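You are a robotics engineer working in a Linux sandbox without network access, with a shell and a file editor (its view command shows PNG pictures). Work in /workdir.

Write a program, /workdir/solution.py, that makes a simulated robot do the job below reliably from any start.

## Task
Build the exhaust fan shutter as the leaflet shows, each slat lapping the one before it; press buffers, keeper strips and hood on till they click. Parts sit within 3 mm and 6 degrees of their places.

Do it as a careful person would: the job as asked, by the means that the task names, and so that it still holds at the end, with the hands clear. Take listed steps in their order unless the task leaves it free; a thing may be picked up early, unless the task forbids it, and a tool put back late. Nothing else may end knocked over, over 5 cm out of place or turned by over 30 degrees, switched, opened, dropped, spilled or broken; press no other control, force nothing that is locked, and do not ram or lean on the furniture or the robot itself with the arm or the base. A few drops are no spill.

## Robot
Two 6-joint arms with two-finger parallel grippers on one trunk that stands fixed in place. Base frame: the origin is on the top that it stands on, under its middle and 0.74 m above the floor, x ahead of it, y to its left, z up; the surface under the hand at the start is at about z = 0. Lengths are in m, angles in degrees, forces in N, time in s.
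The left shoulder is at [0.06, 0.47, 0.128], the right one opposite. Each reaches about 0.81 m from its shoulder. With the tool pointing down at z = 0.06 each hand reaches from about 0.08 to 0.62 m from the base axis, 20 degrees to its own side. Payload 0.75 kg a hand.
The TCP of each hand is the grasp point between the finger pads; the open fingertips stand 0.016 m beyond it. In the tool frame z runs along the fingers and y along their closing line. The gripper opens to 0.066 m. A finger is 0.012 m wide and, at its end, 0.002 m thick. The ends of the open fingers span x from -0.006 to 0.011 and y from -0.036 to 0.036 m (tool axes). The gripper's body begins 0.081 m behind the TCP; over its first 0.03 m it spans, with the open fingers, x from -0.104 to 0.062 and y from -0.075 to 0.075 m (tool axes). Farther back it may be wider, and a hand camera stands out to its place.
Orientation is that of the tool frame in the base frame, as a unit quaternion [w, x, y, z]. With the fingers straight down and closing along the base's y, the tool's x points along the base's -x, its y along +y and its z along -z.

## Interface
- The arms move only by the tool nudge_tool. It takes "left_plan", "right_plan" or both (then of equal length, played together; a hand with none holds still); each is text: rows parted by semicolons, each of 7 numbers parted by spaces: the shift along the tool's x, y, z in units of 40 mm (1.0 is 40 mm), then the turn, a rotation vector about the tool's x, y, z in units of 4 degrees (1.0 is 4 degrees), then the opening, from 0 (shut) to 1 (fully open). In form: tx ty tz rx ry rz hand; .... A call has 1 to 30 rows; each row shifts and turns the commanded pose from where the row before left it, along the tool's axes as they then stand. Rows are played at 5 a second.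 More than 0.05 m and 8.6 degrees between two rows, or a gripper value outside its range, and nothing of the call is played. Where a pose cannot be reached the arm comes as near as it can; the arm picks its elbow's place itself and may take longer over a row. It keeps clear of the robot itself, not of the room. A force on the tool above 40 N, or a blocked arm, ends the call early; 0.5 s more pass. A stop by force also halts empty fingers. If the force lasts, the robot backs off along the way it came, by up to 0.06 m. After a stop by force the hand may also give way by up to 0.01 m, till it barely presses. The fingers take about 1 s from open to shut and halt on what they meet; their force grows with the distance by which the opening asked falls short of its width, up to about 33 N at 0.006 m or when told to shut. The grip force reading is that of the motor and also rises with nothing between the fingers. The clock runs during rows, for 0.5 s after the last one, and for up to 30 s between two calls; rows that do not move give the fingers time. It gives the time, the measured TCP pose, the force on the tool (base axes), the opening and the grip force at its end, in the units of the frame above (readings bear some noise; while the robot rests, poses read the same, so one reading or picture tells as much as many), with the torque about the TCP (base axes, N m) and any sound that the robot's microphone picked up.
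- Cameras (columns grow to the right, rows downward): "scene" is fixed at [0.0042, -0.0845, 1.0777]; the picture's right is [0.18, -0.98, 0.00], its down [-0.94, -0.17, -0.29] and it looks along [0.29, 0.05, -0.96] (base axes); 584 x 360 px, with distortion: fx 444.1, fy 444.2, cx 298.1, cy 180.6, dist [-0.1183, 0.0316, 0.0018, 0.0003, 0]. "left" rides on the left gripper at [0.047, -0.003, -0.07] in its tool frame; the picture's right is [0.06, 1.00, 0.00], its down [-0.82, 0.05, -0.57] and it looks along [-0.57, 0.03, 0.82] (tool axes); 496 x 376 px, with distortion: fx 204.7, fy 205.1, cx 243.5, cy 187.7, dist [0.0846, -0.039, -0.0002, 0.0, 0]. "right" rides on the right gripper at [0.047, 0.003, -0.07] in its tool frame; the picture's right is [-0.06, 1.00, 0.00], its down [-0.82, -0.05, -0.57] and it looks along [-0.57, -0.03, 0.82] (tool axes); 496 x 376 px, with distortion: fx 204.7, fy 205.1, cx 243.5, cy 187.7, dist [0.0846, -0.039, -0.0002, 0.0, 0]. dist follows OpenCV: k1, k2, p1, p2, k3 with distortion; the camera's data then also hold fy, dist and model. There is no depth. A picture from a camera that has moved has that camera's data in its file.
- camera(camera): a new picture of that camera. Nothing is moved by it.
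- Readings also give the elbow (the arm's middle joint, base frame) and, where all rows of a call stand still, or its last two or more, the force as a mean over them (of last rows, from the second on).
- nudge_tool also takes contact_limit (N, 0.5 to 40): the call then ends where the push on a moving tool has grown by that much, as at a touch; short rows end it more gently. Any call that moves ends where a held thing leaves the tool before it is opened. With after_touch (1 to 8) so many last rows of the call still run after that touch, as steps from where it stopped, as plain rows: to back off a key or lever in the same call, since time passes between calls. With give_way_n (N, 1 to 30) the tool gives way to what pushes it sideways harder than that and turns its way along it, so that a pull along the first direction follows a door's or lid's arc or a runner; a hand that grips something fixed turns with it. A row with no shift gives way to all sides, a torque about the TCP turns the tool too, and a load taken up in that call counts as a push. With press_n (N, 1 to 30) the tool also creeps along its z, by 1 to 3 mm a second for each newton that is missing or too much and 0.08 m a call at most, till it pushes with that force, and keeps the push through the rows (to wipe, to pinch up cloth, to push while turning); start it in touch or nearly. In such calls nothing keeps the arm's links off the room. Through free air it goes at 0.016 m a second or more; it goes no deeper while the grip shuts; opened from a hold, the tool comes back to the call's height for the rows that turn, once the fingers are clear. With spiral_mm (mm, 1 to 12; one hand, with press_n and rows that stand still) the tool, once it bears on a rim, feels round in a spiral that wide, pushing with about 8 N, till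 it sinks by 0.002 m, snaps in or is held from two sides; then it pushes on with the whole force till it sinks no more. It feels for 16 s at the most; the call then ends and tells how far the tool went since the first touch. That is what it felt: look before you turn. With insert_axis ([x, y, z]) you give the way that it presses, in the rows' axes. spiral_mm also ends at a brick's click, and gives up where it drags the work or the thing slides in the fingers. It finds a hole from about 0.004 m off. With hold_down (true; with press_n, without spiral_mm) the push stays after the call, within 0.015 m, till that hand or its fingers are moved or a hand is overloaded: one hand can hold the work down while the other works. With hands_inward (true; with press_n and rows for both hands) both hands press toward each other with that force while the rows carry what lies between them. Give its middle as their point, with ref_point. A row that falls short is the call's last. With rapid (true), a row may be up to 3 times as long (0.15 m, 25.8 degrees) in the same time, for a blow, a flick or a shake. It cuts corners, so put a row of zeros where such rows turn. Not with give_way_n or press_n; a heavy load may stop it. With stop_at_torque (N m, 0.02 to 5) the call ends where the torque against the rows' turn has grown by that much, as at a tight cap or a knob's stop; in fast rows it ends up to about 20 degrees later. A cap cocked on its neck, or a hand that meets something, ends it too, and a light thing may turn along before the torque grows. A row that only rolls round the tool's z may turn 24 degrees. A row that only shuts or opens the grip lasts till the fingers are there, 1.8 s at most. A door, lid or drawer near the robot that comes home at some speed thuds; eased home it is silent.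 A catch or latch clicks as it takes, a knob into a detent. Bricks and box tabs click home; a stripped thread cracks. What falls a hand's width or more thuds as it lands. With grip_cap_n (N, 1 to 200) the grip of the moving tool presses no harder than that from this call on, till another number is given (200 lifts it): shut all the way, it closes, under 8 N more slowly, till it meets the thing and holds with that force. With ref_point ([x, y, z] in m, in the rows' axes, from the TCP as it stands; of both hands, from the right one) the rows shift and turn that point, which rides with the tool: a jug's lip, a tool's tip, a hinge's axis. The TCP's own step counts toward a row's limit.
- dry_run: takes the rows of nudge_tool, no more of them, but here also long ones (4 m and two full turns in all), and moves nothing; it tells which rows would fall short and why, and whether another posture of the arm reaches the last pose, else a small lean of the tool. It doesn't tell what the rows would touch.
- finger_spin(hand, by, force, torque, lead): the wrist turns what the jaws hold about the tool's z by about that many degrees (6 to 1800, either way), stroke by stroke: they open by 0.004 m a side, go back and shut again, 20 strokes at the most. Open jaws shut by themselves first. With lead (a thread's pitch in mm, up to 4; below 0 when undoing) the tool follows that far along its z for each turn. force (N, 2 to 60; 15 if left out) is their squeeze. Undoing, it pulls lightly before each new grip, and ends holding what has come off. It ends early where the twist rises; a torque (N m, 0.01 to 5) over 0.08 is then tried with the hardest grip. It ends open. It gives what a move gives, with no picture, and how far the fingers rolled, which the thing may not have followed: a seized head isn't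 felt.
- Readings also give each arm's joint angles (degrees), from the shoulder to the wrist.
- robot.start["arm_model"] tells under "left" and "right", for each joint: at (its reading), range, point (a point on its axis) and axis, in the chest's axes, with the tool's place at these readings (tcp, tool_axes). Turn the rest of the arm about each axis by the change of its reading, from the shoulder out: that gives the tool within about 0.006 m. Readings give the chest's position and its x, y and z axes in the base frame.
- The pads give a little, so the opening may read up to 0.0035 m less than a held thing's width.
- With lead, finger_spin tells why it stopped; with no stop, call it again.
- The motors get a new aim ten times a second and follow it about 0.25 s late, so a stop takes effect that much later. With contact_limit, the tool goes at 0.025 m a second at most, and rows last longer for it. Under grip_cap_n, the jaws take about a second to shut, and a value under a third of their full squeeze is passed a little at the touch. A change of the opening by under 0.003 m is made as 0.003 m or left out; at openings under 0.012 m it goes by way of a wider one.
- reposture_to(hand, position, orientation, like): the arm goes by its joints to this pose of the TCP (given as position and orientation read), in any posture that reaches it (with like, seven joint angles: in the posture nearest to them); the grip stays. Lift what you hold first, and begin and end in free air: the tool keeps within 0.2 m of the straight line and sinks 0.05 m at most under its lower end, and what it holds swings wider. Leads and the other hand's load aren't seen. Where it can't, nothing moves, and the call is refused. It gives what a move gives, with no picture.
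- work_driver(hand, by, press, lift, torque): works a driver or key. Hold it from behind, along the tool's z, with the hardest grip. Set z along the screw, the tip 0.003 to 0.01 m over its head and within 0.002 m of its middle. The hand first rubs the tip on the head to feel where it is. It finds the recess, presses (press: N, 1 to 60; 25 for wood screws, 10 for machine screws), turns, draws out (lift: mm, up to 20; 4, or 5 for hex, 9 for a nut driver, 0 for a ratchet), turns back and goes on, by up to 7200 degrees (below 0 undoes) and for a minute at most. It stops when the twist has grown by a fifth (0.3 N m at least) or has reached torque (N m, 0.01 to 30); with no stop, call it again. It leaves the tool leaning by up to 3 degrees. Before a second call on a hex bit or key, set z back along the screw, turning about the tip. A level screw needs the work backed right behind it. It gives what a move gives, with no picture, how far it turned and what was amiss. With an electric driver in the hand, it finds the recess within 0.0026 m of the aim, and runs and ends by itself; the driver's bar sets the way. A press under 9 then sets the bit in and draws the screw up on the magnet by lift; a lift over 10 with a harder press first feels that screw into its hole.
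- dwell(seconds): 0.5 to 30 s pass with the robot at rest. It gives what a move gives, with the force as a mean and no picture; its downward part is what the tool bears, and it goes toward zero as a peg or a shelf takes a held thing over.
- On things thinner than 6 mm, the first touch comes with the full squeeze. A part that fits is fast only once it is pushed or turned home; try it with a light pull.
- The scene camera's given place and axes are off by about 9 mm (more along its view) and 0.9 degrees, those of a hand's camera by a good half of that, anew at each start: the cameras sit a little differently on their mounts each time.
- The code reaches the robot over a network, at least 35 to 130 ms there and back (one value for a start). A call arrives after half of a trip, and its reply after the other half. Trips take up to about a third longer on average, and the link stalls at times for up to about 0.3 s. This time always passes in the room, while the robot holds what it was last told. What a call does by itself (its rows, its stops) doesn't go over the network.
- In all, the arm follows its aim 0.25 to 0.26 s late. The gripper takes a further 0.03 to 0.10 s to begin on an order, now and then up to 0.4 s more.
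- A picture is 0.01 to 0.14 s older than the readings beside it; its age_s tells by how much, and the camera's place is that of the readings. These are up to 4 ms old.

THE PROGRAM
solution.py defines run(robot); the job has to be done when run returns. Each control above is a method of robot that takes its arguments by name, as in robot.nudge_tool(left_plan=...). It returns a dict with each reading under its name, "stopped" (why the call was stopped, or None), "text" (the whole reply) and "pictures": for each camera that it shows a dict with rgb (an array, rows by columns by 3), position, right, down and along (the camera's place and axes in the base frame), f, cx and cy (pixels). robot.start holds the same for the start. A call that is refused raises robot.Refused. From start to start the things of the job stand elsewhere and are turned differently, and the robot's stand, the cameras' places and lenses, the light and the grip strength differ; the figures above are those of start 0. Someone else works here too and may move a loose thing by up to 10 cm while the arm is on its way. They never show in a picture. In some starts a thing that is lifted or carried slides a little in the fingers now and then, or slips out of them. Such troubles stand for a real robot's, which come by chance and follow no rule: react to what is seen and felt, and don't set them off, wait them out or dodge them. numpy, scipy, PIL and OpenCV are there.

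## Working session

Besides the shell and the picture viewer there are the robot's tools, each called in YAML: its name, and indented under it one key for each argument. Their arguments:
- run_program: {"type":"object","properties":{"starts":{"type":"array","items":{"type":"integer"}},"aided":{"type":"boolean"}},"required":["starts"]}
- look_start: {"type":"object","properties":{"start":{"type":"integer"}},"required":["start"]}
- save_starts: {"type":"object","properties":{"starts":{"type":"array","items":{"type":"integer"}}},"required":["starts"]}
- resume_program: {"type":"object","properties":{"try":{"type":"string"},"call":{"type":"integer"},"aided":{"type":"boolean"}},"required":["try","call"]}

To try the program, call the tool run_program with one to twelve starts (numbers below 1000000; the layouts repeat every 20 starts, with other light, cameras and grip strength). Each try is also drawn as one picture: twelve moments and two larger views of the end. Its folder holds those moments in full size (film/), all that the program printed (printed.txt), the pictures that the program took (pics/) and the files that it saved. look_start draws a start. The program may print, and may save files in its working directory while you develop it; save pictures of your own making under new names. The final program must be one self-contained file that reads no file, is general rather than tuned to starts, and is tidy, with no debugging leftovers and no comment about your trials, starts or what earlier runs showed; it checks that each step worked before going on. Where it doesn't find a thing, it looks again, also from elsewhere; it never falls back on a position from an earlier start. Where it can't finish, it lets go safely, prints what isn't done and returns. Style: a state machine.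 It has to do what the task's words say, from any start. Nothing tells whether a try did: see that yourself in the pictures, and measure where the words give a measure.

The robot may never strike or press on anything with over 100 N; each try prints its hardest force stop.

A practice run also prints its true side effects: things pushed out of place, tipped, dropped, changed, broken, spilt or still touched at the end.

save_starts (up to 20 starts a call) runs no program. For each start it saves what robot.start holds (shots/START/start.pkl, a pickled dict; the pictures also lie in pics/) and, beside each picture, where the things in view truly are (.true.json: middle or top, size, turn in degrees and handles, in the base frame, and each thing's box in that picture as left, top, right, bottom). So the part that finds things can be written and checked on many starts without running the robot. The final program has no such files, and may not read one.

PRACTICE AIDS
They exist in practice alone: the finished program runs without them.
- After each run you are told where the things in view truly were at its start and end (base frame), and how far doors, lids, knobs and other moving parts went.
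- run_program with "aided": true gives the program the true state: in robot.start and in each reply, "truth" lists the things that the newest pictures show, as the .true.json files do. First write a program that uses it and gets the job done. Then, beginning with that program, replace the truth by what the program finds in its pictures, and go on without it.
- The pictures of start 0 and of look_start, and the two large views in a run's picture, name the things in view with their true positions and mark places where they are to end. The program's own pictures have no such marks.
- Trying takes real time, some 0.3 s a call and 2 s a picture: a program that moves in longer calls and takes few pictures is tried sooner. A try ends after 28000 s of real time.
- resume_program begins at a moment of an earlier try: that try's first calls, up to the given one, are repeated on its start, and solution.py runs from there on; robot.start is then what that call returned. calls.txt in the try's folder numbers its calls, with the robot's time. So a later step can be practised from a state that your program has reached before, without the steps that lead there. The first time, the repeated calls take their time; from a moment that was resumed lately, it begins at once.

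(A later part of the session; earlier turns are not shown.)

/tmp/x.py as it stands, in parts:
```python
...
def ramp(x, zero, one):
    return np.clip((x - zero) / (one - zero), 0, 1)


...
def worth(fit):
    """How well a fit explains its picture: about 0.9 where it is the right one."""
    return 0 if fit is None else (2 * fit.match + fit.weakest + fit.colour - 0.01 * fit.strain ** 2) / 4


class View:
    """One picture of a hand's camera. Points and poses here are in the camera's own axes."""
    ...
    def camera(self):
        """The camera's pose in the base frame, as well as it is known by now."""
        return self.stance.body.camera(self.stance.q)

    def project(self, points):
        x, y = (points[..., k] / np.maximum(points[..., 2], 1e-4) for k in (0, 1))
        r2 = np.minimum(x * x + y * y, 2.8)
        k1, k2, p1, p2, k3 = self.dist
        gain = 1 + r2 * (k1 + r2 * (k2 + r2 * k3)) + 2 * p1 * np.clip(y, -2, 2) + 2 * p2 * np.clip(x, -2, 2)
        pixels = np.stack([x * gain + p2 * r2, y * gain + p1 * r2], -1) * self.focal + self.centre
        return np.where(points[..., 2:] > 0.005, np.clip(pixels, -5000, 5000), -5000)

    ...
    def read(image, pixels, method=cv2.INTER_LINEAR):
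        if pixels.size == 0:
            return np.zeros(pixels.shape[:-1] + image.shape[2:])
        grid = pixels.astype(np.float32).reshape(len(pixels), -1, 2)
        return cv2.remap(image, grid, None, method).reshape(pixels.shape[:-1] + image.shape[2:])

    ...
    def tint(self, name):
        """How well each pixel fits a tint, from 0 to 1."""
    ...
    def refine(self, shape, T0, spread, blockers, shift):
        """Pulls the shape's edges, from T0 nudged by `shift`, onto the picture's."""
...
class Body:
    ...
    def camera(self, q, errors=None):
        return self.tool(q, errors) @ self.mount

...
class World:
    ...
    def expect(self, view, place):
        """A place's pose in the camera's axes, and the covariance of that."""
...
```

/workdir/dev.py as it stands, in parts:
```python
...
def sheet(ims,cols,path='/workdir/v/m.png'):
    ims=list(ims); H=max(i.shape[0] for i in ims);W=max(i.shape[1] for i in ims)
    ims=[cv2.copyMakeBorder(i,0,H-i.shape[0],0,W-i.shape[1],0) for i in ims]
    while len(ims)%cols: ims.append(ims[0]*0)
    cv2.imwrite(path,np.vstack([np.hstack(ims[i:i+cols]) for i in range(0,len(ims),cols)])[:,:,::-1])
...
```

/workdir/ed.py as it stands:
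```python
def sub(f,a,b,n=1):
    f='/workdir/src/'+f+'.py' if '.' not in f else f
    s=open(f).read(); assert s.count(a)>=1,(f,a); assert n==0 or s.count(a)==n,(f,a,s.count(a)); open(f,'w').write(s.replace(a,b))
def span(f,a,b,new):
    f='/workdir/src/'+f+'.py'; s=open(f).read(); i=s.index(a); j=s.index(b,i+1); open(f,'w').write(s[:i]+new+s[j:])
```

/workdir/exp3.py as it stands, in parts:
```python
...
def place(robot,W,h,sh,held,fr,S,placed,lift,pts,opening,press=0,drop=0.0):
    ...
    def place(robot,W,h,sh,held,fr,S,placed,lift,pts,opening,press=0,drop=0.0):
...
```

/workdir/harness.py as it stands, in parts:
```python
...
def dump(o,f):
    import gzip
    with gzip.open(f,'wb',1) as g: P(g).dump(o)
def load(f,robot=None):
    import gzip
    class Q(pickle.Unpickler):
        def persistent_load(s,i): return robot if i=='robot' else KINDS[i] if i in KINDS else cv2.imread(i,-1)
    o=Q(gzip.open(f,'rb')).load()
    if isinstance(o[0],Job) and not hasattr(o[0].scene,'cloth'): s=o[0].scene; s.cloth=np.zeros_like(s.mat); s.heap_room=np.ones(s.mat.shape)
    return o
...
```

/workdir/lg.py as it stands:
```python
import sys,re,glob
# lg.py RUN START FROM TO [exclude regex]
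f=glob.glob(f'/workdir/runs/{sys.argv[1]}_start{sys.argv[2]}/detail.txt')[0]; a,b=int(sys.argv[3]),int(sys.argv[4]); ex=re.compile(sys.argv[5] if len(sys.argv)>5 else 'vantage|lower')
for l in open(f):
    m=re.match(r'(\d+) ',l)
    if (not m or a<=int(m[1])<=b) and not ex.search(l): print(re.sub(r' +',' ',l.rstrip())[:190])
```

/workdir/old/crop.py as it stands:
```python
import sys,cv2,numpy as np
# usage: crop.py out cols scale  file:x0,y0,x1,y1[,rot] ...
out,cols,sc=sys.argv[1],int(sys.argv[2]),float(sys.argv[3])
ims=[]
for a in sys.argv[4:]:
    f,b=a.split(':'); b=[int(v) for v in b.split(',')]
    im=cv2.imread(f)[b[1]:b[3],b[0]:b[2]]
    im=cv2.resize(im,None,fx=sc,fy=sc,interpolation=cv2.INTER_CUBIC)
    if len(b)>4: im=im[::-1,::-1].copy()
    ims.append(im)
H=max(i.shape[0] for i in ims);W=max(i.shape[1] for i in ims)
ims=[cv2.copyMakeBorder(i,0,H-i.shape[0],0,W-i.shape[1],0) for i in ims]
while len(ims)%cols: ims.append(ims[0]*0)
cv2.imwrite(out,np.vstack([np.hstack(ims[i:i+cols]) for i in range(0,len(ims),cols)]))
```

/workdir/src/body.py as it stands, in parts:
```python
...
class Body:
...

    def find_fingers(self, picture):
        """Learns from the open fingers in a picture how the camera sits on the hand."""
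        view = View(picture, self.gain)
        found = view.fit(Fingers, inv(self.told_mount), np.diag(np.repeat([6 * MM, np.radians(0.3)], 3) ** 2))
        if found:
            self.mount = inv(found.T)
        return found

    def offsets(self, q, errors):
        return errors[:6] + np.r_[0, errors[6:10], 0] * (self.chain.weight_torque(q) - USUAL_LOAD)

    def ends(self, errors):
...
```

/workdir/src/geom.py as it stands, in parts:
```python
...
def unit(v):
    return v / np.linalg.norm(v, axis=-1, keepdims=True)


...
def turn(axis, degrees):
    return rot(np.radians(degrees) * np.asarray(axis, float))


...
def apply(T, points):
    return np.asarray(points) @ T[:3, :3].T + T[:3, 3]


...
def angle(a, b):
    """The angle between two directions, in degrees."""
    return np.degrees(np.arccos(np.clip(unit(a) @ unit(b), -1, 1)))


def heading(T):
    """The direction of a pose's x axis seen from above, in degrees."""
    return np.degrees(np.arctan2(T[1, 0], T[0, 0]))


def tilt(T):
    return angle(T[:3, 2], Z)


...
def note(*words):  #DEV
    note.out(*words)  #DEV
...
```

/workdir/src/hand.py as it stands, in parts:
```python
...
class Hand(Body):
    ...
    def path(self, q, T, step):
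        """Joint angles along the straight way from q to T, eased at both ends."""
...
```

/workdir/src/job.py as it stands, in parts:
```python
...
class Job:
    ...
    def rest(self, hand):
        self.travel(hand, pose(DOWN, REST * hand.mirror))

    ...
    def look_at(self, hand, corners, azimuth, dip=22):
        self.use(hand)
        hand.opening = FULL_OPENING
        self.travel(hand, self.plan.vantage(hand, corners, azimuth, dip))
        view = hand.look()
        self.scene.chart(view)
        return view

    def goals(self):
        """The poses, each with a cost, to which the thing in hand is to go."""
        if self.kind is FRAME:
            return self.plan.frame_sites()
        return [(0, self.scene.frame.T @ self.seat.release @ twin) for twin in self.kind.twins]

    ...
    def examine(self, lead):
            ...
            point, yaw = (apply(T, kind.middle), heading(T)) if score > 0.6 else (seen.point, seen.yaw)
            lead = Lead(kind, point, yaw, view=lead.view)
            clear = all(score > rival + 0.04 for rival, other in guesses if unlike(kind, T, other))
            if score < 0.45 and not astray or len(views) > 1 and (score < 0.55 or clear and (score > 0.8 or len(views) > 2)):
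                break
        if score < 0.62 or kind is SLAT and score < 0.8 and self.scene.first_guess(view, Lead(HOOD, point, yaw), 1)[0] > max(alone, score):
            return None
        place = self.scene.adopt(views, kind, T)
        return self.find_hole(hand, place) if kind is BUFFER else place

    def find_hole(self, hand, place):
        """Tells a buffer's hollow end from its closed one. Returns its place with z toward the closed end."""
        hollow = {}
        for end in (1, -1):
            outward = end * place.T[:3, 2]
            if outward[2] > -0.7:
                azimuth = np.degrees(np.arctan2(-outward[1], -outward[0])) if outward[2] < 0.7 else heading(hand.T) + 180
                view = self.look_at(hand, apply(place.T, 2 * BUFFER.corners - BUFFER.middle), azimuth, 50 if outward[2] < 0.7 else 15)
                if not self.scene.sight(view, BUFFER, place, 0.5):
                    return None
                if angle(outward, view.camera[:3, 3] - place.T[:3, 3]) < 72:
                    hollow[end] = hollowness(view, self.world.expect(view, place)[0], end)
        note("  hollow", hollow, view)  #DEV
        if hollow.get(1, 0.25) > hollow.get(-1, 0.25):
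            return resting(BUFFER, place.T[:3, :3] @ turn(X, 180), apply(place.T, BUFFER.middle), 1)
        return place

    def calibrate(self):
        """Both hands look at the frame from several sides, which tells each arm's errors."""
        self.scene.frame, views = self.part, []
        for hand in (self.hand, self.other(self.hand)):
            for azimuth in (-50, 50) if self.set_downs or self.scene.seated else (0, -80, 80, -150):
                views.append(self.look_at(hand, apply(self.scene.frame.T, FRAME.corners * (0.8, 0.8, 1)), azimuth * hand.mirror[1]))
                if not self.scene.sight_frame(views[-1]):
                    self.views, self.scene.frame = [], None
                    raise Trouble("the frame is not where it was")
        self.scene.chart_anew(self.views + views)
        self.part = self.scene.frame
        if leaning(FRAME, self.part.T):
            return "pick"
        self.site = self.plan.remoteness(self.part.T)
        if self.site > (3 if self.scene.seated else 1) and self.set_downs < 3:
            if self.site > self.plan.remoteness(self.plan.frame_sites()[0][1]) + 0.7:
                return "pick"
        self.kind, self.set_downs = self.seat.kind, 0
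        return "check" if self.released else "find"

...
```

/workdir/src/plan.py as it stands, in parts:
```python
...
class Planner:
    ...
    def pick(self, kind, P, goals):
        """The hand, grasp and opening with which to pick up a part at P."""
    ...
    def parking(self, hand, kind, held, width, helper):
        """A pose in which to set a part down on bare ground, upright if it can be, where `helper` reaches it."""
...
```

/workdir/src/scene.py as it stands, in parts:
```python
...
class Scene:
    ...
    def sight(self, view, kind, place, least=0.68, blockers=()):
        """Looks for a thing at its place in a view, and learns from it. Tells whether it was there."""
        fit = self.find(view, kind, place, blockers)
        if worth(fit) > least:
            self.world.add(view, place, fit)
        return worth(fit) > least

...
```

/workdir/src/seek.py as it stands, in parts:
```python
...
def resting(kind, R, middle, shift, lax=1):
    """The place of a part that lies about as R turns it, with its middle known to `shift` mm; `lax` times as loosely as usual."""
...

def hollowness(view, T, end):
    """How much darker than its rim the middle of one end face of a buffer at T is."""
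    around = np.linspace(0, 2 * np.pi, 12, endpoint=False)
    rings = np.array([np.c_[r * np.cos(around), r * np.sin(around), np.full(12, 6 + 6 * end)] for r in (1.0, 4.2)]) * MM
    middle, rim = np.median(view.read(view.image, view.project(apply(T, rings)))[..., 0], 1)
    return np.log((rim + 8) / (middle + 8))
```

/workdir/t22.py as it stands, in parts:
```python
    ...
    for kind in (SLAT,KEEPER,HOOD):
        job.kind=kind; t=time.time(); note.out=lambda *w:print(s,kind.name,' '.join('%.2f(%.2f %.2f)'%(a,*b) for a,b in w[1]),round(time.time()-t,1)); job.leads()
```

```bash
cd /workdir; cat ed.py; cat > p7.py <<'EOF'
from ed import *
span('body','    def find_fingers(self, picture):','    def offsets(self','''    def find_fingers(self, picture):
        """Learns from the open fingers in a picture how the camera sits on the hand. They are sought with their shading levelled."""
        view, level = View(picture, self.gain), View(picture, self.gain)
        level.image = np.maximum(level.image, 50)
        told, doubt = inv(self.told_mount), np.diag(np.r_[5 * MM, 5 * MM, 8 * MM, np.radians([0.3] * 3)] ** 2)
        rough = max((level.fit(Fingers, told, lax * doubt) for lax in (1, 2)), key=worth)
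        found = rough and view.refine(Fingers, told, doubt, (), gap(rough.T, told))
        if found:
            self.mount = inv(found.T)

''')
EOF
python p7.py; grep -n "find_fingers" -A12 src/body.py | head -40; python lg.py 038 302 142 420 'vantage|lower|sight|leads' | cut -c1-200 | head -150
```

```text
def sub(f,a,b,n=1):
    f='/workdir/src/'+f+'.py' if '.' not in f else f
    s=open(f).read(); assert s.count(a)>=1,(f,a); assert n==0 or s.count(a)==n,(f,a,s.count(a)); open(f,'w').write(s.replace(a,b))
def span(f,a,b,new):
    f='/workdir/src/'+f+'.py'; s=open(f).read(); i=s.index(a); j=s.index(b,i+1); open(f,'w').write(s[:i]+new+s[j:])
67:    def find_fingers(self, picture):
68-        """Learns from the open fingers in a picture how the camera sits on the hand. They are sought with their shading levelled."""
69-        view, level = View(picture, self.gain), View(picture, self.gain)
70-        level.image = np.maximum(level.image, 50)
71-        told, doubt = inv(self.told_mount), np.diag(np.r_[5 * MM, 5 * MM, 8 * MM, np.radians([0.3] * 3)] ** 2)
72-        rough = max((level.fit(Fingers, told, lax * doubt) for lax in (1, 2)), key=worth)
73-        found = rough and view.refine(Fingers, told, doubt, (), gap(rough.T, told))
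74-        if found:
75-            self.mount = inv(found.T)
76-
77-    def offsets(self, q, errors):
78-        return errors[:6] + np.r_[0, errors[6:10], 0] * (self.chain.weight_torque(q) - USUAL_LOAD)
79-
142 STATE find buffer 1 t=286.2 real=476
144 examine buffer 0.87 0 0.856 [85, 85, 84, 81, 62, 51] at [199, -162, 11] 0 89
146 examine buffer 0.882 0 0.862 [86, 85, 85, 85, 84, 72, 69] at [199, -164, 7] 20 92
151 hollow {1: np.float32(-0.033083133), -1: np.float32(-0.059213165)}
151 check [[19.0, 296.0, -12.7]] 88.5 False
151 STATE pick buffer 1 t=309.8 real=513
151 pick right 19.6 -1 -0.0025 -28 0 0 0.013
153 PRINT buffer, pick: it is not where it was
153 STATE recover buffer 1 t=316.5 real=523
155 STATE survey buffer 1 t=319.5 real=527
176 STATE find buffer 1 t=351.1 real=575
179 examine buffer 0.862 0 0.845 [84, 84, 82, 82, 64, 56] at [199, -163, 10] 1 89
181 examine buffer 0.905 0 0.903 [87, 86, 86, 86, 86, 71, 70] at [199, -164, 7] 21 91
186 hollow {1: np.float32(-0.043508764), -1: np.float32(-0.05859632)}
186 check [[19.0, 295.9, -12.2]] 88.7 False
186 STATE pick buffer 1 t=378.8 real=615
186 pick right 19 1 0.0025 28 0 0 0.013
195 grip 10.7 11.9
197 held W0.91 m0.97 w0.97 c0.78 s1.9 n39 [-0.4 0. -0.7 -0. 2.2 0.3]
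197 STATE route buffer 1 t=399.9 real=647
197 route inf 13.7
197 STATE set_down buffer 1 t=399.9 real=648
197 parking 4.65 [[ 0.38 -0.87 -0.32 0.19] [-0.66 -0.5 0.56 -0.1 ] [-0.64 0. -0.77 0.02] [ 0. 0. 0. 1. ]]
209 STATE find buffer 1 t=419.9 real=676
211 examine buffer 0.826 0 0.918 [93, 93, 67, 66, 64, 63] at [190, -97, 9] 7 2
213 examine buffer 0.753 0 0.956 [93, 92, 92, 63, 61, 61, 59] at [190, -97, 9] -2 1
215 hollow {1: np.float32(0.80335796)}
215 check [[28.9, 229.5, -4.6]] 178 False
215 STATE pick buffer 1 t=438.5 real=703
215 pick right 24.4 -1 0 35 0 0 0.013
226 grip 10.7 11.9
228 held W0.83 m0.91 w0.86 c0.79 s3.8 n38 [-0. 0.3 -0.9 2.3 5. 0.2]
228 slid W0.94 m0.98 w0.97 c0.82 s0.3 n34 [-0.2 0.4 -1.9 3.8 3.9 0.1]
228 STATE route buffer 1 t=456.3 real=726
228 route inf 22.9
228 STATE set_down buffer 1 t=456.3 real=726
228 parking 13.9 [[ 0.77 -0. -0.64 0.17] [-0.07 -0.99 -0.08 -0.14] [-0.64 0.1 -0.76 0.02] [ 0. 0. 0. 1. ]]
241 STATE find buffer 1 t=478.6 real=760
244 examine buffer 0.894 0 0.892 [90, 90, 87, 86, 78, 73] at [168, -146, 7] 0 88
246 examine buffer 0.842 0 0.877 [89, 89, 89, 89, 89, 63, 61] at [168, -146, 7] 4 88
250 hollow {1: np.float32(0.67647034)}
250 check [[40.5, 279.9, -12.6]] 91.2 False
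250 STATE pick buffer 1 t=506.9 real=796
250 pick right 21.8 -1 0 10 0 0 0.013
257 grip 11 11.9
259 held W0.79 m0.86 w0.65 c0.82 s0.5 n38 [ 0.3 -0. 0.1 -0. -0.1 0.3]
259 STATE route buffer 1 t=524.0 real=825
259 route inf 21.1
259 STATE set_down buffer 1 t=524.0 real=825
259 parking 11.6 [[-0.48 0.86 -0.18 0.19] [ 0.86 0.5 0.1 -0.1 ] [ 0.17 -0.1 -0.98 0.02] [ 0. 0. 0. 1. ]]
271 STATE find buffer 1 t=542.5 real=852
273 examine buffer 0.79 0 0.854 [86, 86, 86, 76, 74, 70] at [188, -97, 8] -69 91
275 examine buffer 0.824 0 0.875 [88, 88, 87, 87, 71, 69, 68] at [189, -98, 7] 113 89
279 hollow {-1: np.float32(0.9411027)}
279 check [[26.8, 235.0, -13.3]] 89.2 False
279 STATE pick buffer 1 t=562.2 real=881
279 pick right 21.7 -1 0 10 0 0 0.013
287 grip 11 11.9
289 held W0.83 m0.86 w0.73 c0.92 s1.8 n38 [ 0.3 -0.4 1. -0.7 -0.4 0.1]
289 STATE route buffer 1 t=584.1 real=915
289 route inf 21
289 STATE set_down buffer 1 t=584.1 real=915
289 parking 12 [[-0.98 0. -0.17 0.17] [ 0. 1. 0. -0.15] [ 0.17 0. -0.98 0.02] [ 0. 0. 0. 1. ]]
300 STATE find buffer 1 t=601.9 real=943
302 examine buffer 0.883 0 0.898 [91, 90, 87, 87, 80, 74] at [164, -147, 6] -2 88
304 examine buffer 0.849 0 0.884 [90, 90, 90, 90, 88, 64, 61] at [164, -147, 7] -3 88
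309 hollow {1: np.float32(0.84400296)}
309 check [[43.7, 281.7, -13.1]] 91.1 False
309 STATE pick buffer 1 t=628.3 real=982
309 pick right 21.8 -1 0 10 0 0 0.013
317 grip 10.7 11.9
319 held W0.82 m0.88 w0.76 c0.80 s2.1 n38 [ 1. -0.1 0.3 0. 0.6 0.2]
319 STATE route buffer 1 t=646.3 real=1008
319 route inf 21
319 STATE set_down buffer 1 t=646.3 real=1008
319 parking 11.9 [[-0.49 0.87 -0.09 0.19] [ 0.85 0.5 0.15 -0.1 ] [ 0.17 0. -0.98 0.02] [ 0. 0. 0. 1. ]]
330 STATE find buffer 1 t=662.9 real=1036
332 examine buffer 0.803 0 0.838 [85, 84, 84, 76, 74, 72] at [187, -94, 8] 118 90
334 examine buffer 0.826 0 0.886 [89, 89, 89, 89, 71, 68, 68] at [187, -95, 6] 115 89
338 hollow {-1: np.float32(1.1843791)}
338 check [[28.4, 232.4, -14.1]] 88.1 False
338 STATE pick buffer 1 t=683.6 real=1066
338 pick right 21.8 1 0 10 0 0 0.013
346 grip 11.3 12.2
348 held W0.95 m0.99 w0.99 c0.84 s0.4 n25 [-0. -0. 0.2 0.1 -0.1 -0.1]
348 STATE route buffer 1 t=703.0 real=1099
348 route inf 21
348 STATE set_down buffer 1 t=703.0 real=1100
348 parking 12 [[-0.44 0.87 -0.23 0.19] [ 0.76 0.5 0.41 -0.1 ] [ 0.47 0. -0.88 0.02] [ 0. 0. 0. 1. ]]
359 STATE find buffer 1 t=720.5 real=1126
361 examine buffer 0.874 0 0.902 [92, 91, 91, 82, 81, 74] at [186, -92, 6] 22 88
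363 examine buffer 0.814 0 0.897 [91, 91, 91, 91, 76, 76, 69] at [186, -92, 6] 21 88
368 hollow {1: np.float32(0.09417924)}
368 check [[37.7, 228.8, -13.1]] 88.8 False
368 STATE pick buffer 1 t=749.2 real=1166
368 pick right 16 -1 0 -28 0 0 0.013
378 grip 11 11.9
380 held W0.74 m0.89 w0.72 c0.54 s2.6 n39 [-1. -0.6 0.4 0.5 -1. -0. ]
380 STATE route buffer 1 t=770.3 real=1205
380 route inf 14.2
380 STATE set_down buffer 1 t=770.3 real=1205
380 parking 5.2 [[-0.41 0.87 -0.29 0.2 ] [ 0.71 0.5 0.5 -0.1 ] [ 0.57 0. -0.82 0.02] [ 0. 0. 0. 1. ]]
394 STATE give_up buffer 1 t=799.1 real=1260
394 PRINT Not done: buffer, buffer, slat, slat, slat, slat, slat, keeper strip, keeper strip, hood
```

```bash
cd /workdir; cat crop.py; ls runs/038_start302/dbg | sed -n 30,80p | tr '\n' ' '; ls runs/038_start302; cat runs/038_start302/printed.txt | tail -30
```

```text
import sys,glob,cv2,numpy as np
from harness import *
from dev import sheet
# crop.py RUN_startN COLS HALF PATTERN...: close-ups round the fitted thing
run=sys.argv[1]; cols=int(sys.argv[2]); half=int(sys.argv[3]); ims=[]
for p in sys.argv[4:]:
    for f in sorted(glob.glob(f'/workdir/runs/{run}/dbg/{p}*.pkl')):
        v,rest=load(f)
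        if not rest: continue
        kind=rest[0]; T=inv(v.camera)@rest[1] if isinstance(rest[1],np.ndarray) else rest[1].T if rest[1] else rest[2]
        c=v.project(apply(T,kind.middle)).round().astype(int)
        big=cv2.copyMakeBorder(v.rgb,half,half,half,half,0)[c[1]:c[1]+2*half,c[0]:c[0]+2*half]
        if big.shape[:2]!=(2*half,2*half): continue
        k=260/(2*half); im=cv2.resize(big,(260,260),interpolation=cv2.INTER_CUBIC).copy()
        pts=v.project(apply(T,v.edges(kind.shape,T,[],1.5)[0]))
        for q in ((pts-c+half+0.5)*k).round().astype(int): cv2.circle(im,tuple(map(int,q)),1,(0,255,255),-1)
        cv2.putText(im,f.split('/')[-1][:-4],(3,14),0,0.45,(255,255,0),1,cv2.LINE_AA); ims.append(im)
sheet(ims,cols); print(len(ims))
0079_15_examine.pkl 0081_16_examine.jpg 0081_16_examine.pkl 0081_17_sight.jpg 0081_17_sight.pkl 0081_18_sight.jpg 0081_18_sight.pkl 0083_19_sight.jpg 0083_19_sight.pkl 0085_20_sight.jpg 0085_20_sight.pkl 0088_21_sight.jpg 0088_21_sight.pkl 0090_22_sight.jpg 0090_22_sight.pkl 0092_23_examine.jpg 0092_23_examine.pkl 0094_24_examine.jpg 0094_24_examine.pkl 0094_25_sight.jpg 0094_25_sight.pkl 0094_26_sight.jpg 0094_26_sight.pkl 0096_27_sight.jpg 0096_27_sight.pkl 0105_28_held.jpg 0105_28_held.pkl 0107_29_held.jpg 0107_29_held.pkl 0107_30_sight.jpg 0107_30_sight.pkl 0116_31_held.jpg 0116_31_held.pkl 0116_32_sight.jpg 0116_32_sight.pkl 0122_33_held.jpg 0122_33_held.pkl 0122_34_sight.jpg 0122_34_sight.pkl 0126_35_held.jpg 0126_35_held.pkl 0126_36_sight.jpg 0126_36_sight.pkl 0135_37_held.jpg 0135_37_held.pkl 0135_38_sight.jpg 0135_38_sight.pkl 0140_39_sight.jpg 0140_39_sight.pkl 0140_40_seated.jpg 0140_40_seated.pkl calls.txt
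ck
dbg
detail.txt
film
film.png
moves.pkl
pics
printed.txt
solution.py
153 buffer, pick: it is not where it was
394 Not done: buffer, buffer, slat, slat, slat, slat, slat, keeper strip, keeper strip, hood
end: seated 1 calls 397 t 806.3 real 1268 cpu 155 MB 273
```

```bash
cd /workdir; python crop.py 038_start302 6 26 014 015 017 018 019 036 037; 
```

```text
25
```

View /workdir/v/m.png

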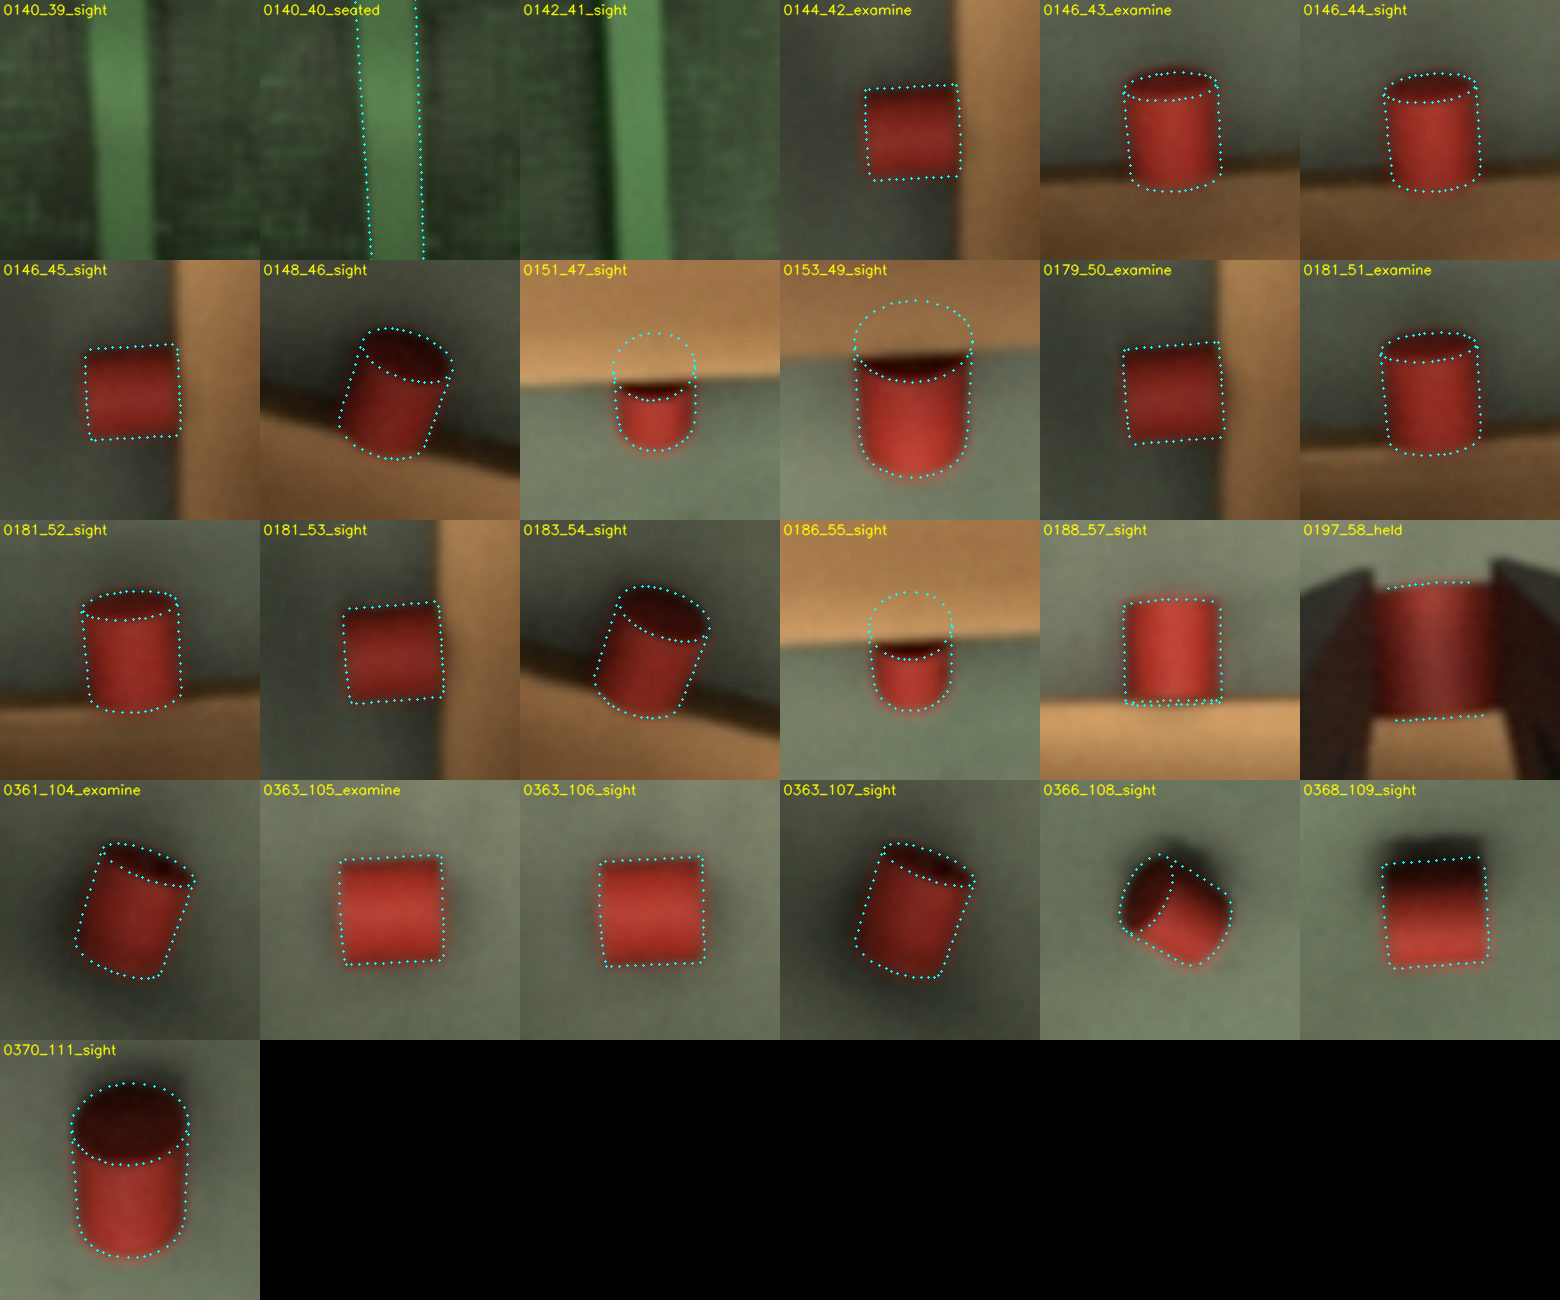

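```bash
cd /workdir; python lg.py 038 314 132 520 'vantage|lower|sight|leads|STATE|examine|press|off' | cut -c1-200 | head -90; python crop.py 038_start314 6 26 019 020 021
```

```text
138 hollow {1: np.float32(-0.039338775)}
138 check [[94.1, 568.9, -20.4]] 1.45 False
138 pick right 2.61 -1 0 28 0 0 0.013
146 grip 10.5 11.9
148 held W0.85 m0.91 w0.88 c0.78 s2.9 n32 [ 0.2 -0.2 1.7 -0.3 -1.3 0. ]
148 route 0.984 12.3
150 held W0.91 m0.96 w0.94 c0.77 s0.5 n33 [ 0.2 -0. 0.2 0. 0.1 0. ]
156 held W0.92 m0.97 w0.96 c0.79 s0.3 n30 [-0.1 0. 0. 0.2 0.1 0. ]
163 held W0.92 m0.96 w0.95 c0.81 s1.0 n30 [-0. -0.1 0.6 0.4 0.3 0. ]
172 held W0.91 m0.96 w0.96 c0.76 s0.8 n33 [ 0.1 -0. 0.5 -0.1 0.1 0. ]
178 held W0.92 m0.97 w0.97 c0.76 s0.5 n30 [0. 0. 0.3 0.1 0.1 0. ]
183 held W0.93 m0.97 w0.97 c0.79 s0.4 n31 [-0.1 0.1 0.1 0.4 0.3 0. ]
186 ! None heard: snap
191 seated W0.96 m0.98 w0.98 c0.89 s0.5 n30 [-0.2 0.2 0.6 -0.1 -0.1 -0. ]
191 check [[0.0, 0.0, 0.0]] 0 True
201 hollow {-1: np.float32(0.049535524)}
201 check [[120.6, 216.7, -12.7]] 90.6 False
201 pick right 17.2 1 0.0025 28 0 0 0.013
208 grip 10.5 11.9
210 held W0.95 m0.99 w0.98 c0.85 s1.2 n25 [-0.1 -0.6 0.6 -0.1 -0. 0.5]
210 route inf 14
210 parking 6.38 [[ 0.38 -0.87 -0.32 0.14] [-0.66 -0.5 0.56 -0.08] [-0.64 0. -0.77 0.02] [ 0. 0. 0. 1. ]]
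230 hollow {1: np.float32(0.92721856)}
230 check [[186.1, 176.4, -6.7]] 179 False
230 pick right 24.6 -1 0 35 0 0 0.013
239 grip 10.8 11.9
241 held W0.88 m0.94 w0.90 c0.80 s2.5 n35 [-0.7 0.3 0.4 1.5 2.3 -0.1]
241 route inf 22.7
241 parking 15.1 [[ 0.32 -0.86 -0.39 0.14] [-0.7 -0.5 0.52 -0.08] [-0.64 0.1 -0.76 0.02] [ 0. 0. 0. 1. ]]
264 hollow {-1: np.float32(0.77255744)}
264 check [[182.1, 181.6, -13.5]] 89.8 False
264 pick right 22.9 -1 0 28 0 0 0.013
276 grip 10.5 11.9
278 held W0.95 m0.98 w0.97 c0.90 s1.7 n27 [-0. 0.1 1.1 0.3 0.2 0. ]
278 route inf 21.1
278 parking 14 [[-0.4 0.86 -0.31 0.15] [ 0.79 0.5 0.36 -0.08] [ 0.47 -0.1 -0.88 0.02] [ 0. 0. 0. 1. ]]
298 hollow {-1: np.float32(0.9214419)}
298 check [[183.9, 179.9, -13.7]] 86.5 False
298 pick right 23.9 -1 -0.0025 28 0 0 0.013
307 grip 10.8 11.9
309 held W0.82 m0.91 w0.89 c0.61 s1.6 n30 [ 0.1 0. 1. -0.3 -0.2 0.2]
309 route inf 21.3
309 parking 14.1 [[-0.94 0. -0.34 0.15] [-0.04 0.99 0.1 -0.07] [ 0.34 0.1 -0.93 0.02] [ 0. 0. 0. 1. ]]
329 hollow {1: np.float32(0.44393665)}
329 check [[180.1, 177.4, -12.0]] 89.9 False
329 pick right 23 -1 0 20 0 0 0.013
338 grip 10.8 11.9
340 held W0.94 m0.96 w0.95 c0.92 s2.1 n43 [-0. 0.2 1.3 -0. -1.1 0. ]
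340 route inf 21.1
340 parking 13.9 [[-0.94 0. -0.34 0.15] [-0.04 0.99 0.1 -0.07] [ 0.34 0.1 -0.93 0.02] [ 0. 0. 0. 1. ]]
359 hollow {1: np.float32(0.568101)}
359 check [[180.2, 172.1, -12.7]] 88.5 False
359 pick right 23.2 -1 0 20 0 0 0.013
368 grip 10.8 11.9
370 held W0.90 m0.94 w0.87 c0.88 s1.1 n39 [-0.1 -0. 0.7 0. 0.3 0. ]
370 route inf 21.1
370 parking 14.3 [[-0.94 0. -0.34 0.42] [ 0. 1. 0. -0.42] [ 0.34 0. -0.94 0.02] [ 0. 0. 0. 1. ]]
389 hollow {1: np.float32(0.9825082), -1: np.float32(-0.027344193)}
389 check [[-50.2, 553.9, -11.4]] 89.3 False
389 pick right 17.5 -1 0 -28 0 0 0.013
397 grip 10.8 11.9
399 held W0.87 m0.96 w0.93 c0.70 s2.8 n38 [ 0.8 0. 1.3 -0. 0.9 0. ]
399 route inf 14.3
399 parking 7.16 [[-0.71 -0.5 -0.5 0.4 ] [-0.41 0.87 -0.29 -0.42] [ 0.57 0. -0.82 0.02] [ 0. 0. 0. 1. ]]
409 PRINT Not done: buffer, slat, slat, slat, slat, slat, keeper strip, keeper strip, hood
11
```

View /workdir/v/m.png

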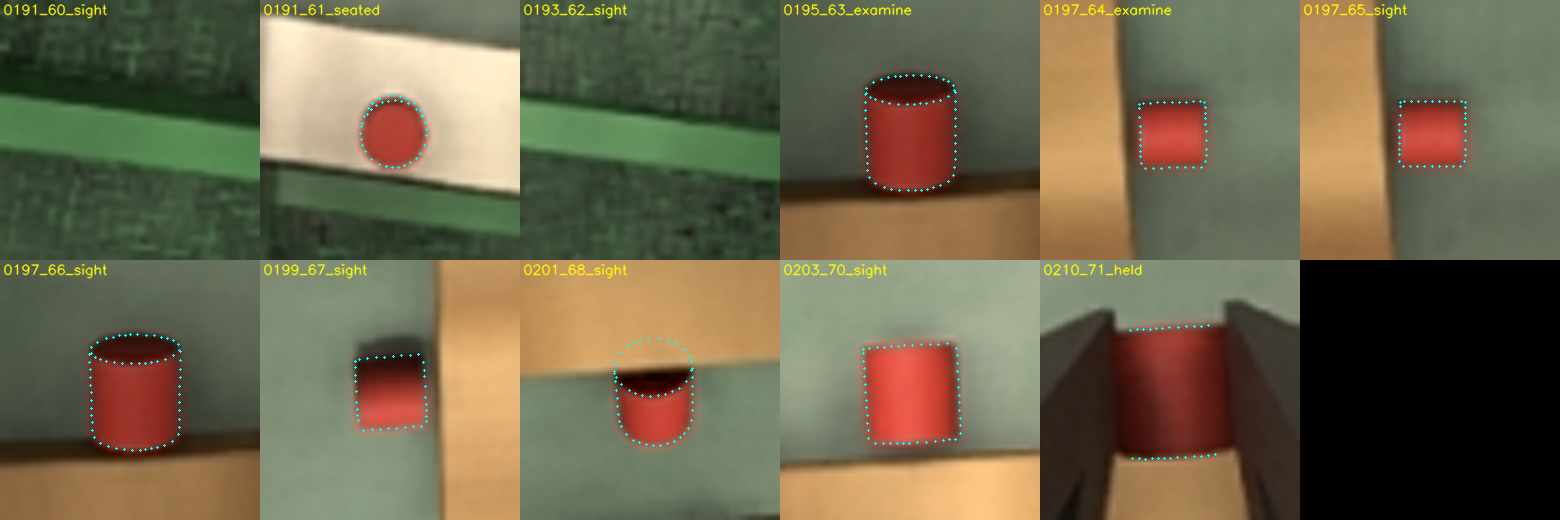

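```bash
cd /workdir; cat > t64.py <<'EOF'
from harness import *
import glob,re
rows=[]
for run in sorted(glob.glob('runs/0[23][0-9]_*')):
    if not os.path.exists(run+'/detail.txt'): continue
    L=open(run+'/detail.txt').read().splitlines()
    calls={int(l.split()[0]) for l in L if re.match(r'\d+ +sight buffer W',l)}
    for c in sorted(calls):
        for f in sorted(glob.glob(f'{run}/dbg/{c:04d}_*_sight.pkl')):
            try: v,rest=load(f)
            except Exception as e: continue
            if rest[0] is not BUFFER or rest[1] is None: continue
            T=rest[1].T; W=v.camera@T
            if not 60<tilt(W)<120 and len(rows)%3 and tilt(W)<60: continue
            for end in(1,-1):
                centre=np.array([0,0,6+6*end])*MM; eye=inv(T)[:3,3]-centre
                a=angle(end*Z,eye)
                if a>82: continue
                c0=v.project(apply(T,centre)).round().astype(int); half=20
                big=cv2.copyMakeBorder(v.rgb,half,half,half,half,0)[c0[1]:c0[1]+2*half,c0[0]:c0[0]+2*half]
                wide=unit(np.cross(Z,eye)+1e-6*X)
                us=np.array([-0.8,0,0.8,-4.6,-4.1,-3.6,3.6,4.1,4.6])*MM
                px=v.project(apply(T,centre+us[:,None]*wide)); col=v.read(v.image,px)
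                rows.append(dict(f=f,a=a,d=np.linalg.norm(eye),old=hollowness(v,T,end),col=col,red=v.read(v.tint('red'),px),W=worth(rest[1]),im=big,tilt=tilt(W)))
pickle.dump(rows,open('holes.pkl','wb')); print(len(rows))
EOF
time python t64.py
```

```text
221
real	0m11.232s
user	0m9.708s
sys	0m0.426s
```

```bash
cd /workdir; cat > t65.py <<'EOF'
from harness import *
from dev import sheet
rows=pickle.load(open('holes.pkl','rb'))
ims=[]
rows=[r for r in rows if r['tilt']>60 and r['im'].shape[:2]==(40,40)]
print(len(rows))
for r in sorted(rows,key=lambda r:r['a']):
    c=r['col']; mid=np.median(c[:3,0]); rim=min(np.median(c[3:6,0]),np.median(c[6:,0]))
    h=np.log((rim+8)/(mid+8)); rr=c[3:]; red=np.median(np.log((rr[:,0]+8)/(rr[:,1]+8))); rb=np.median(np.log((rr[:,2]+8)/(rr[:,1]+8)))
    im=cv2.resize((255*(r['im']/255)**0.6).astype(np.uint8),(130,130),interpolation=cv2.INTER_CUBIC).copy()
    cv2.putText(im,'%d %d'%(r['a'],r['d']*1e3),(2,12),0,0.42,(255,255,0),1,cv2.LINE_AA)
    cv2.putText(im,'%.2f %.2f'%(r['old'],h),(2,112),0,0.45,(255,255,255),1,cv2.LINE_AA)
    cv2.putText(im,'%.2f %.2f %.1f'%(red,rb,r['red'][3:].mean()),(2,126),0,0.42,(0,255,255),1,cv2.LINE_AA)
    ims.append(im)
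sheet(ims[:144],12)
EOF
python t65.py
```

```text
213
```

View /workdir/v/m.png

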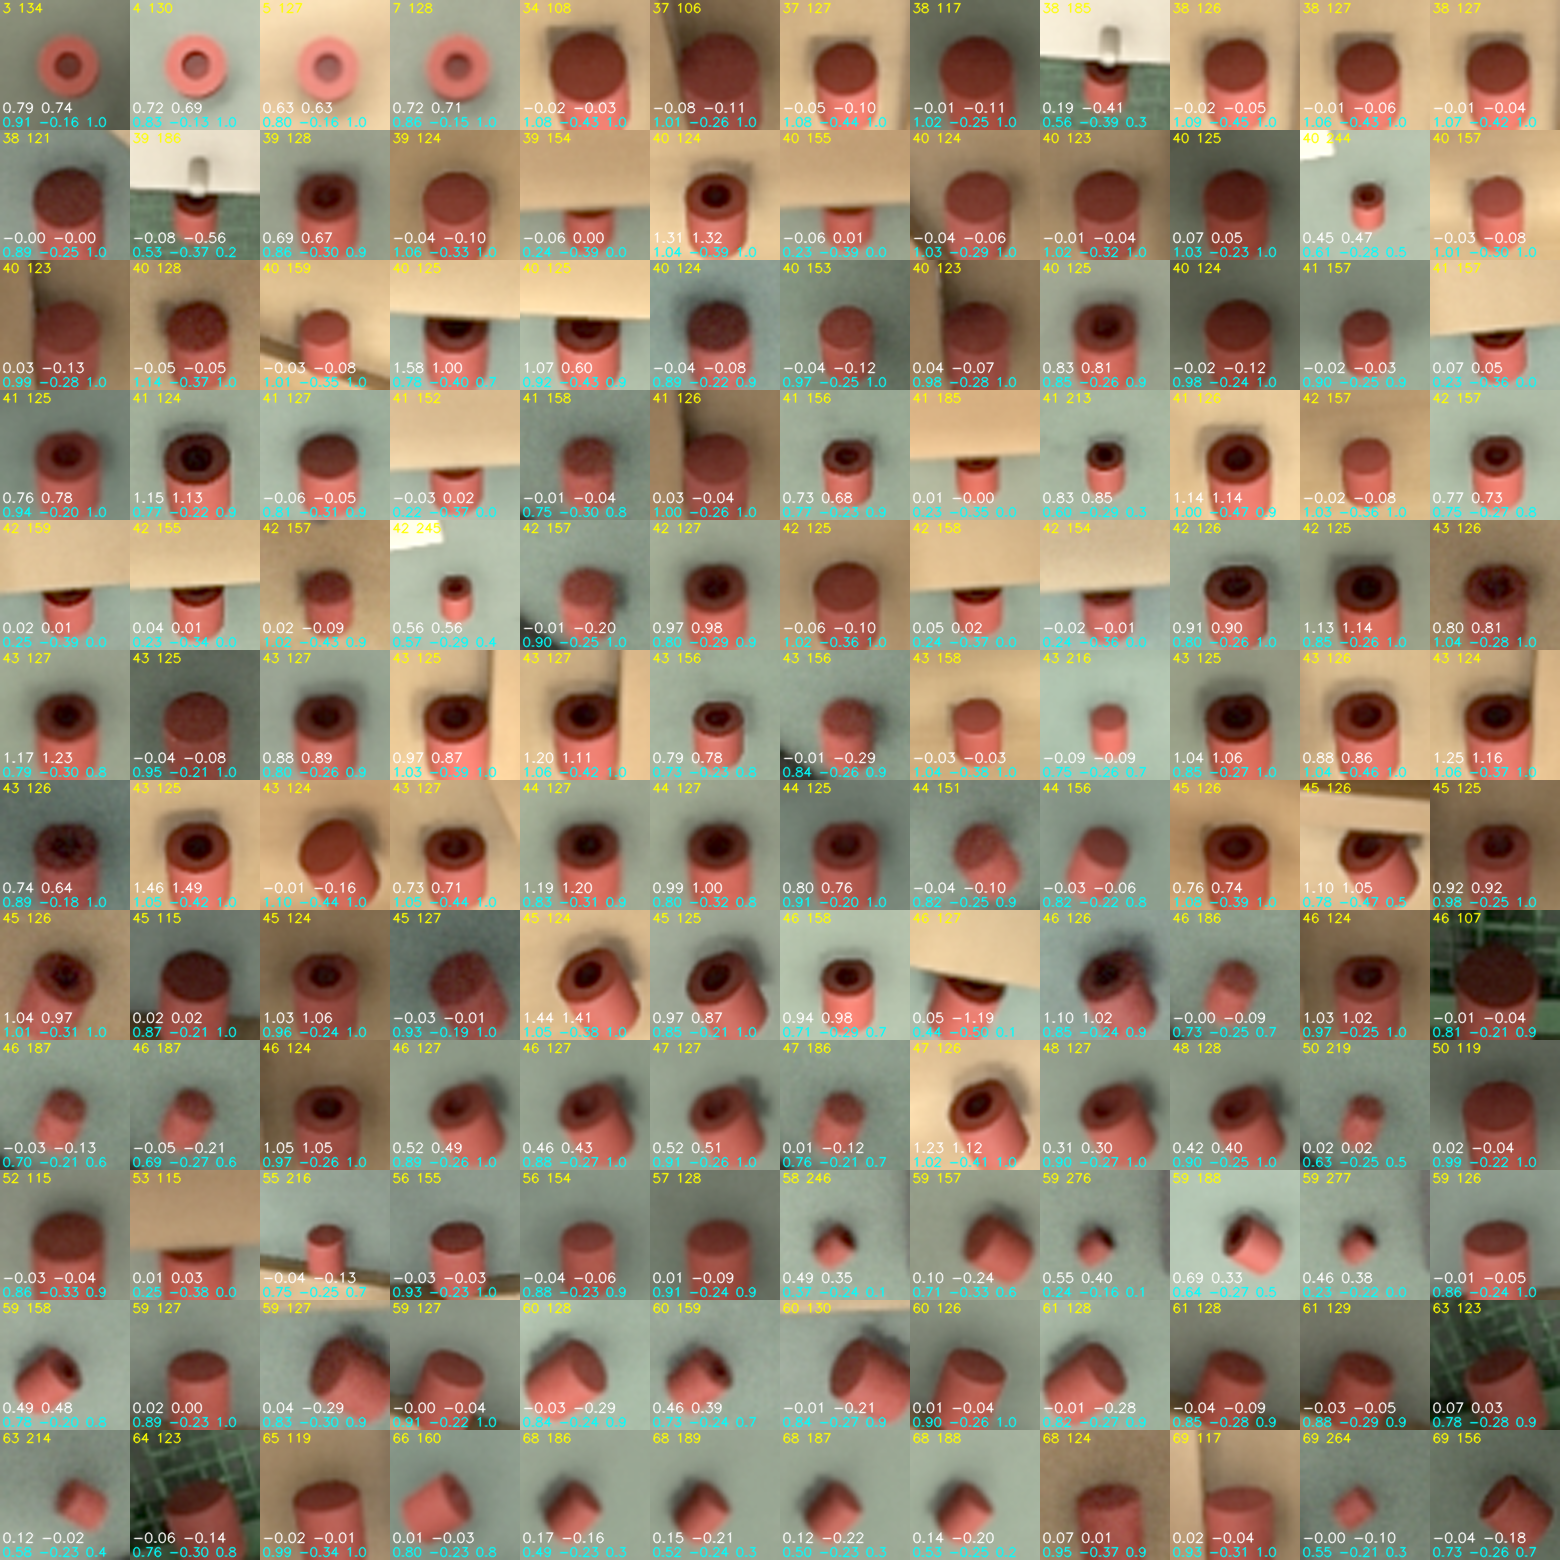

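```bash
cd /workdir; cat > p8.py <<'EOF'
from ed import *
s=open('src/seek.py').read(); i=s.index('def hollowness(')
open('src/seek.py','w').write(s[:i]+'''def hole_vote(view, T):
    """What a view says of a buffer at T: 1 if the end on its z side is plainly hollow, -1 if the other is, 0 if it does not tell."""
    eye = inv(T)[:3, 3] - BUFFER.middle
    end, around = np.sign(eye[2]), np.linspace(0, 2 * np.pi, 12, endpoint=False)
    rings = np.array([np.c_[r * np.cos(around), r * np.sin(around), np.full(12, 6 + 6 * end)] for r in (1.0, 4.2)]) * MM
    middle, rim = np.median(view.read(view.image, view.project(apply(T, rings))), 1) + 8
    pixels = BUFFER.size[0] * (abs(eye[2]) - 6 * MM) / (eye @ eye) * view.focal[0]
    plain = ramp(pixels, 5, 11) * ramp(np.log(rim[0] / rim[1]), 0.55, 0.7)
    return end * plain * np.clip(np.log(rim[0] / middle[0]) / 0.2 - 1, -1, 1)
''')
sub('job','return self.find_hole(hand, place) if kind is BUFFER else place','return self.find_hole(hand, place, views) if kind is BUFFER else place')
span('job','    def find_hole(','    def calibrate(','''    def find_hole(self, hand, place, views):
        """Tells a buffer's hollow end from its closed one. Returns its place with z toward the closed end."""
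        votes = sum(hole_vote(view, self.world.expect(view, place)[0]) for view in views)
        for end, dip in ((1, 50), (-1, 50), (1, 35), (-1, 35)):
            outward = end * place.T[:3, 2]
            if abs(votes) < 0.9 and outward[2] > -0.7:
                side = (np.degrees(np.arctan2(-outward[1], -outward[0])), dip) if outward[2] < 0.7 else (heading(hand.T) + 180, dip - 30)
                view = self.look_at(hand, apply(place.T, 2 * BUFFER.corners - BUFFER.middle), *side)
                if self.scene.sight(view, BUFFER, place):
                    votes += hole_vote(view, self.world.expect(view, place)[0])
        note("  hollow", votes)  #DEV
        return resting(BUFFER, place.T[:3, :3] @ turn(X, 180), apply(place.T, BUFFER.middle), 1) if votes > 0 else place

''')
EOF
python p8.py; cat t53.py; cat > t66.py <<'EOF'
from harness import *
import glob
for run,n in (('038_start302','0186'),('038_start302','0215'),('038_start302','0250'),('038_start314','0138'),('038_start314','0264')):
    job,_=load(glob.glob(f'runs/{run}/ck/{n}_pick.pkl')[0])
    t=time.time(); job.plan.pick(job.kind,job.part.T,job.goals()); print(time.time()-t)
for run,n in (('038_start302','0197'),('038_start302','0228'),('038_start314','0241')):
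    job,_=load(glob.glob(f'runs/{run}/ck/{n}_set_down.pkl')[0])
    t=time.time(); job.plan.parking(job.hand,job.kind,job.held,job.hand.width,job.hand); print(time.time()-t)
EOF
python t66.py
```

```text
from harness import *
import time
job,_=load('runs/037_start214/ck/0045_pick.pkl'); job.plan.pick(FRAME,job.part.T,job.goals())
for n in ('0224','0252','0288','0323'):
    job,_=load(f'runs/037_start214/ck/{n}_pick.pkl'); t=time.time(); hand,g,sp=job.plan.pick(BUFFER,job.part.T,job.goals())
    T,w,_=g.at(job.part.T); held=squared(BUFFER,inv(T)@job.part.T); hand.q=hand.joints_for(T)
    P=job.plan.parking(hand,BUFFER,held,w,hand)@held; print(n,P[:3,3].round(3),tilt(P),time.time()-t)
for n in ('0597_pick','0706_pick'):
    job,_=load(f'runs/037_start204/ck/{n}.pkl'); s=job.scene; s.chart_anew(job.views); print(s.leaflet_foot[[200,280,360]])
    job.plan.pick(SLAT,job.part.T,job.goals())
for n in ('0535_find','0569_find','0640_find'):
    job,_=load(f'runs/037_start204/ck/{n}.pkl'); s=job.scene; s.chart_anew(job.views); job.leads()
   pick right 19 1 0.0025 28 0 0 0.013
3.8254036903381348
   pick right 24.4 -1 0 35 0 0 0.013
1.7559597492218018
   pick right 21.8 -1 0 10 0 0 0.013
3.480370044708252
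   pick right 2.61 -1 0 28 0 0 0.013
0.8217155933380127
   pick right 22.9 -1 0 28 0 0 0.013
3.6296606063842773
   parking 4.65 [[ 0.38 -0.87 -0.32  0.19] [-0.66 -0.5   0.56 -0.1 ] [-0.64  0.   -0.77  0.02] [ 0.    0.    0.    1.  ]]
1.1384589672088623
   parking 13.9 [[ 0.77 -0.   -0.64  0.17] [-0.07 -0.99 -0.08 -0.14] [-0.64  0.1  -0.76  0.02] [ 0.    0.    0.    1.  ]]
1.1461572647094727
   parking 15.1 [[ 0.32 -0.86 -0.39  0.14] [-0.7  -0.5   0.52 -0.08] [-0.64  0.1  -0.76  0.02] [ 0.    0.    0.    1.  ]]
1.1675500869750977
```

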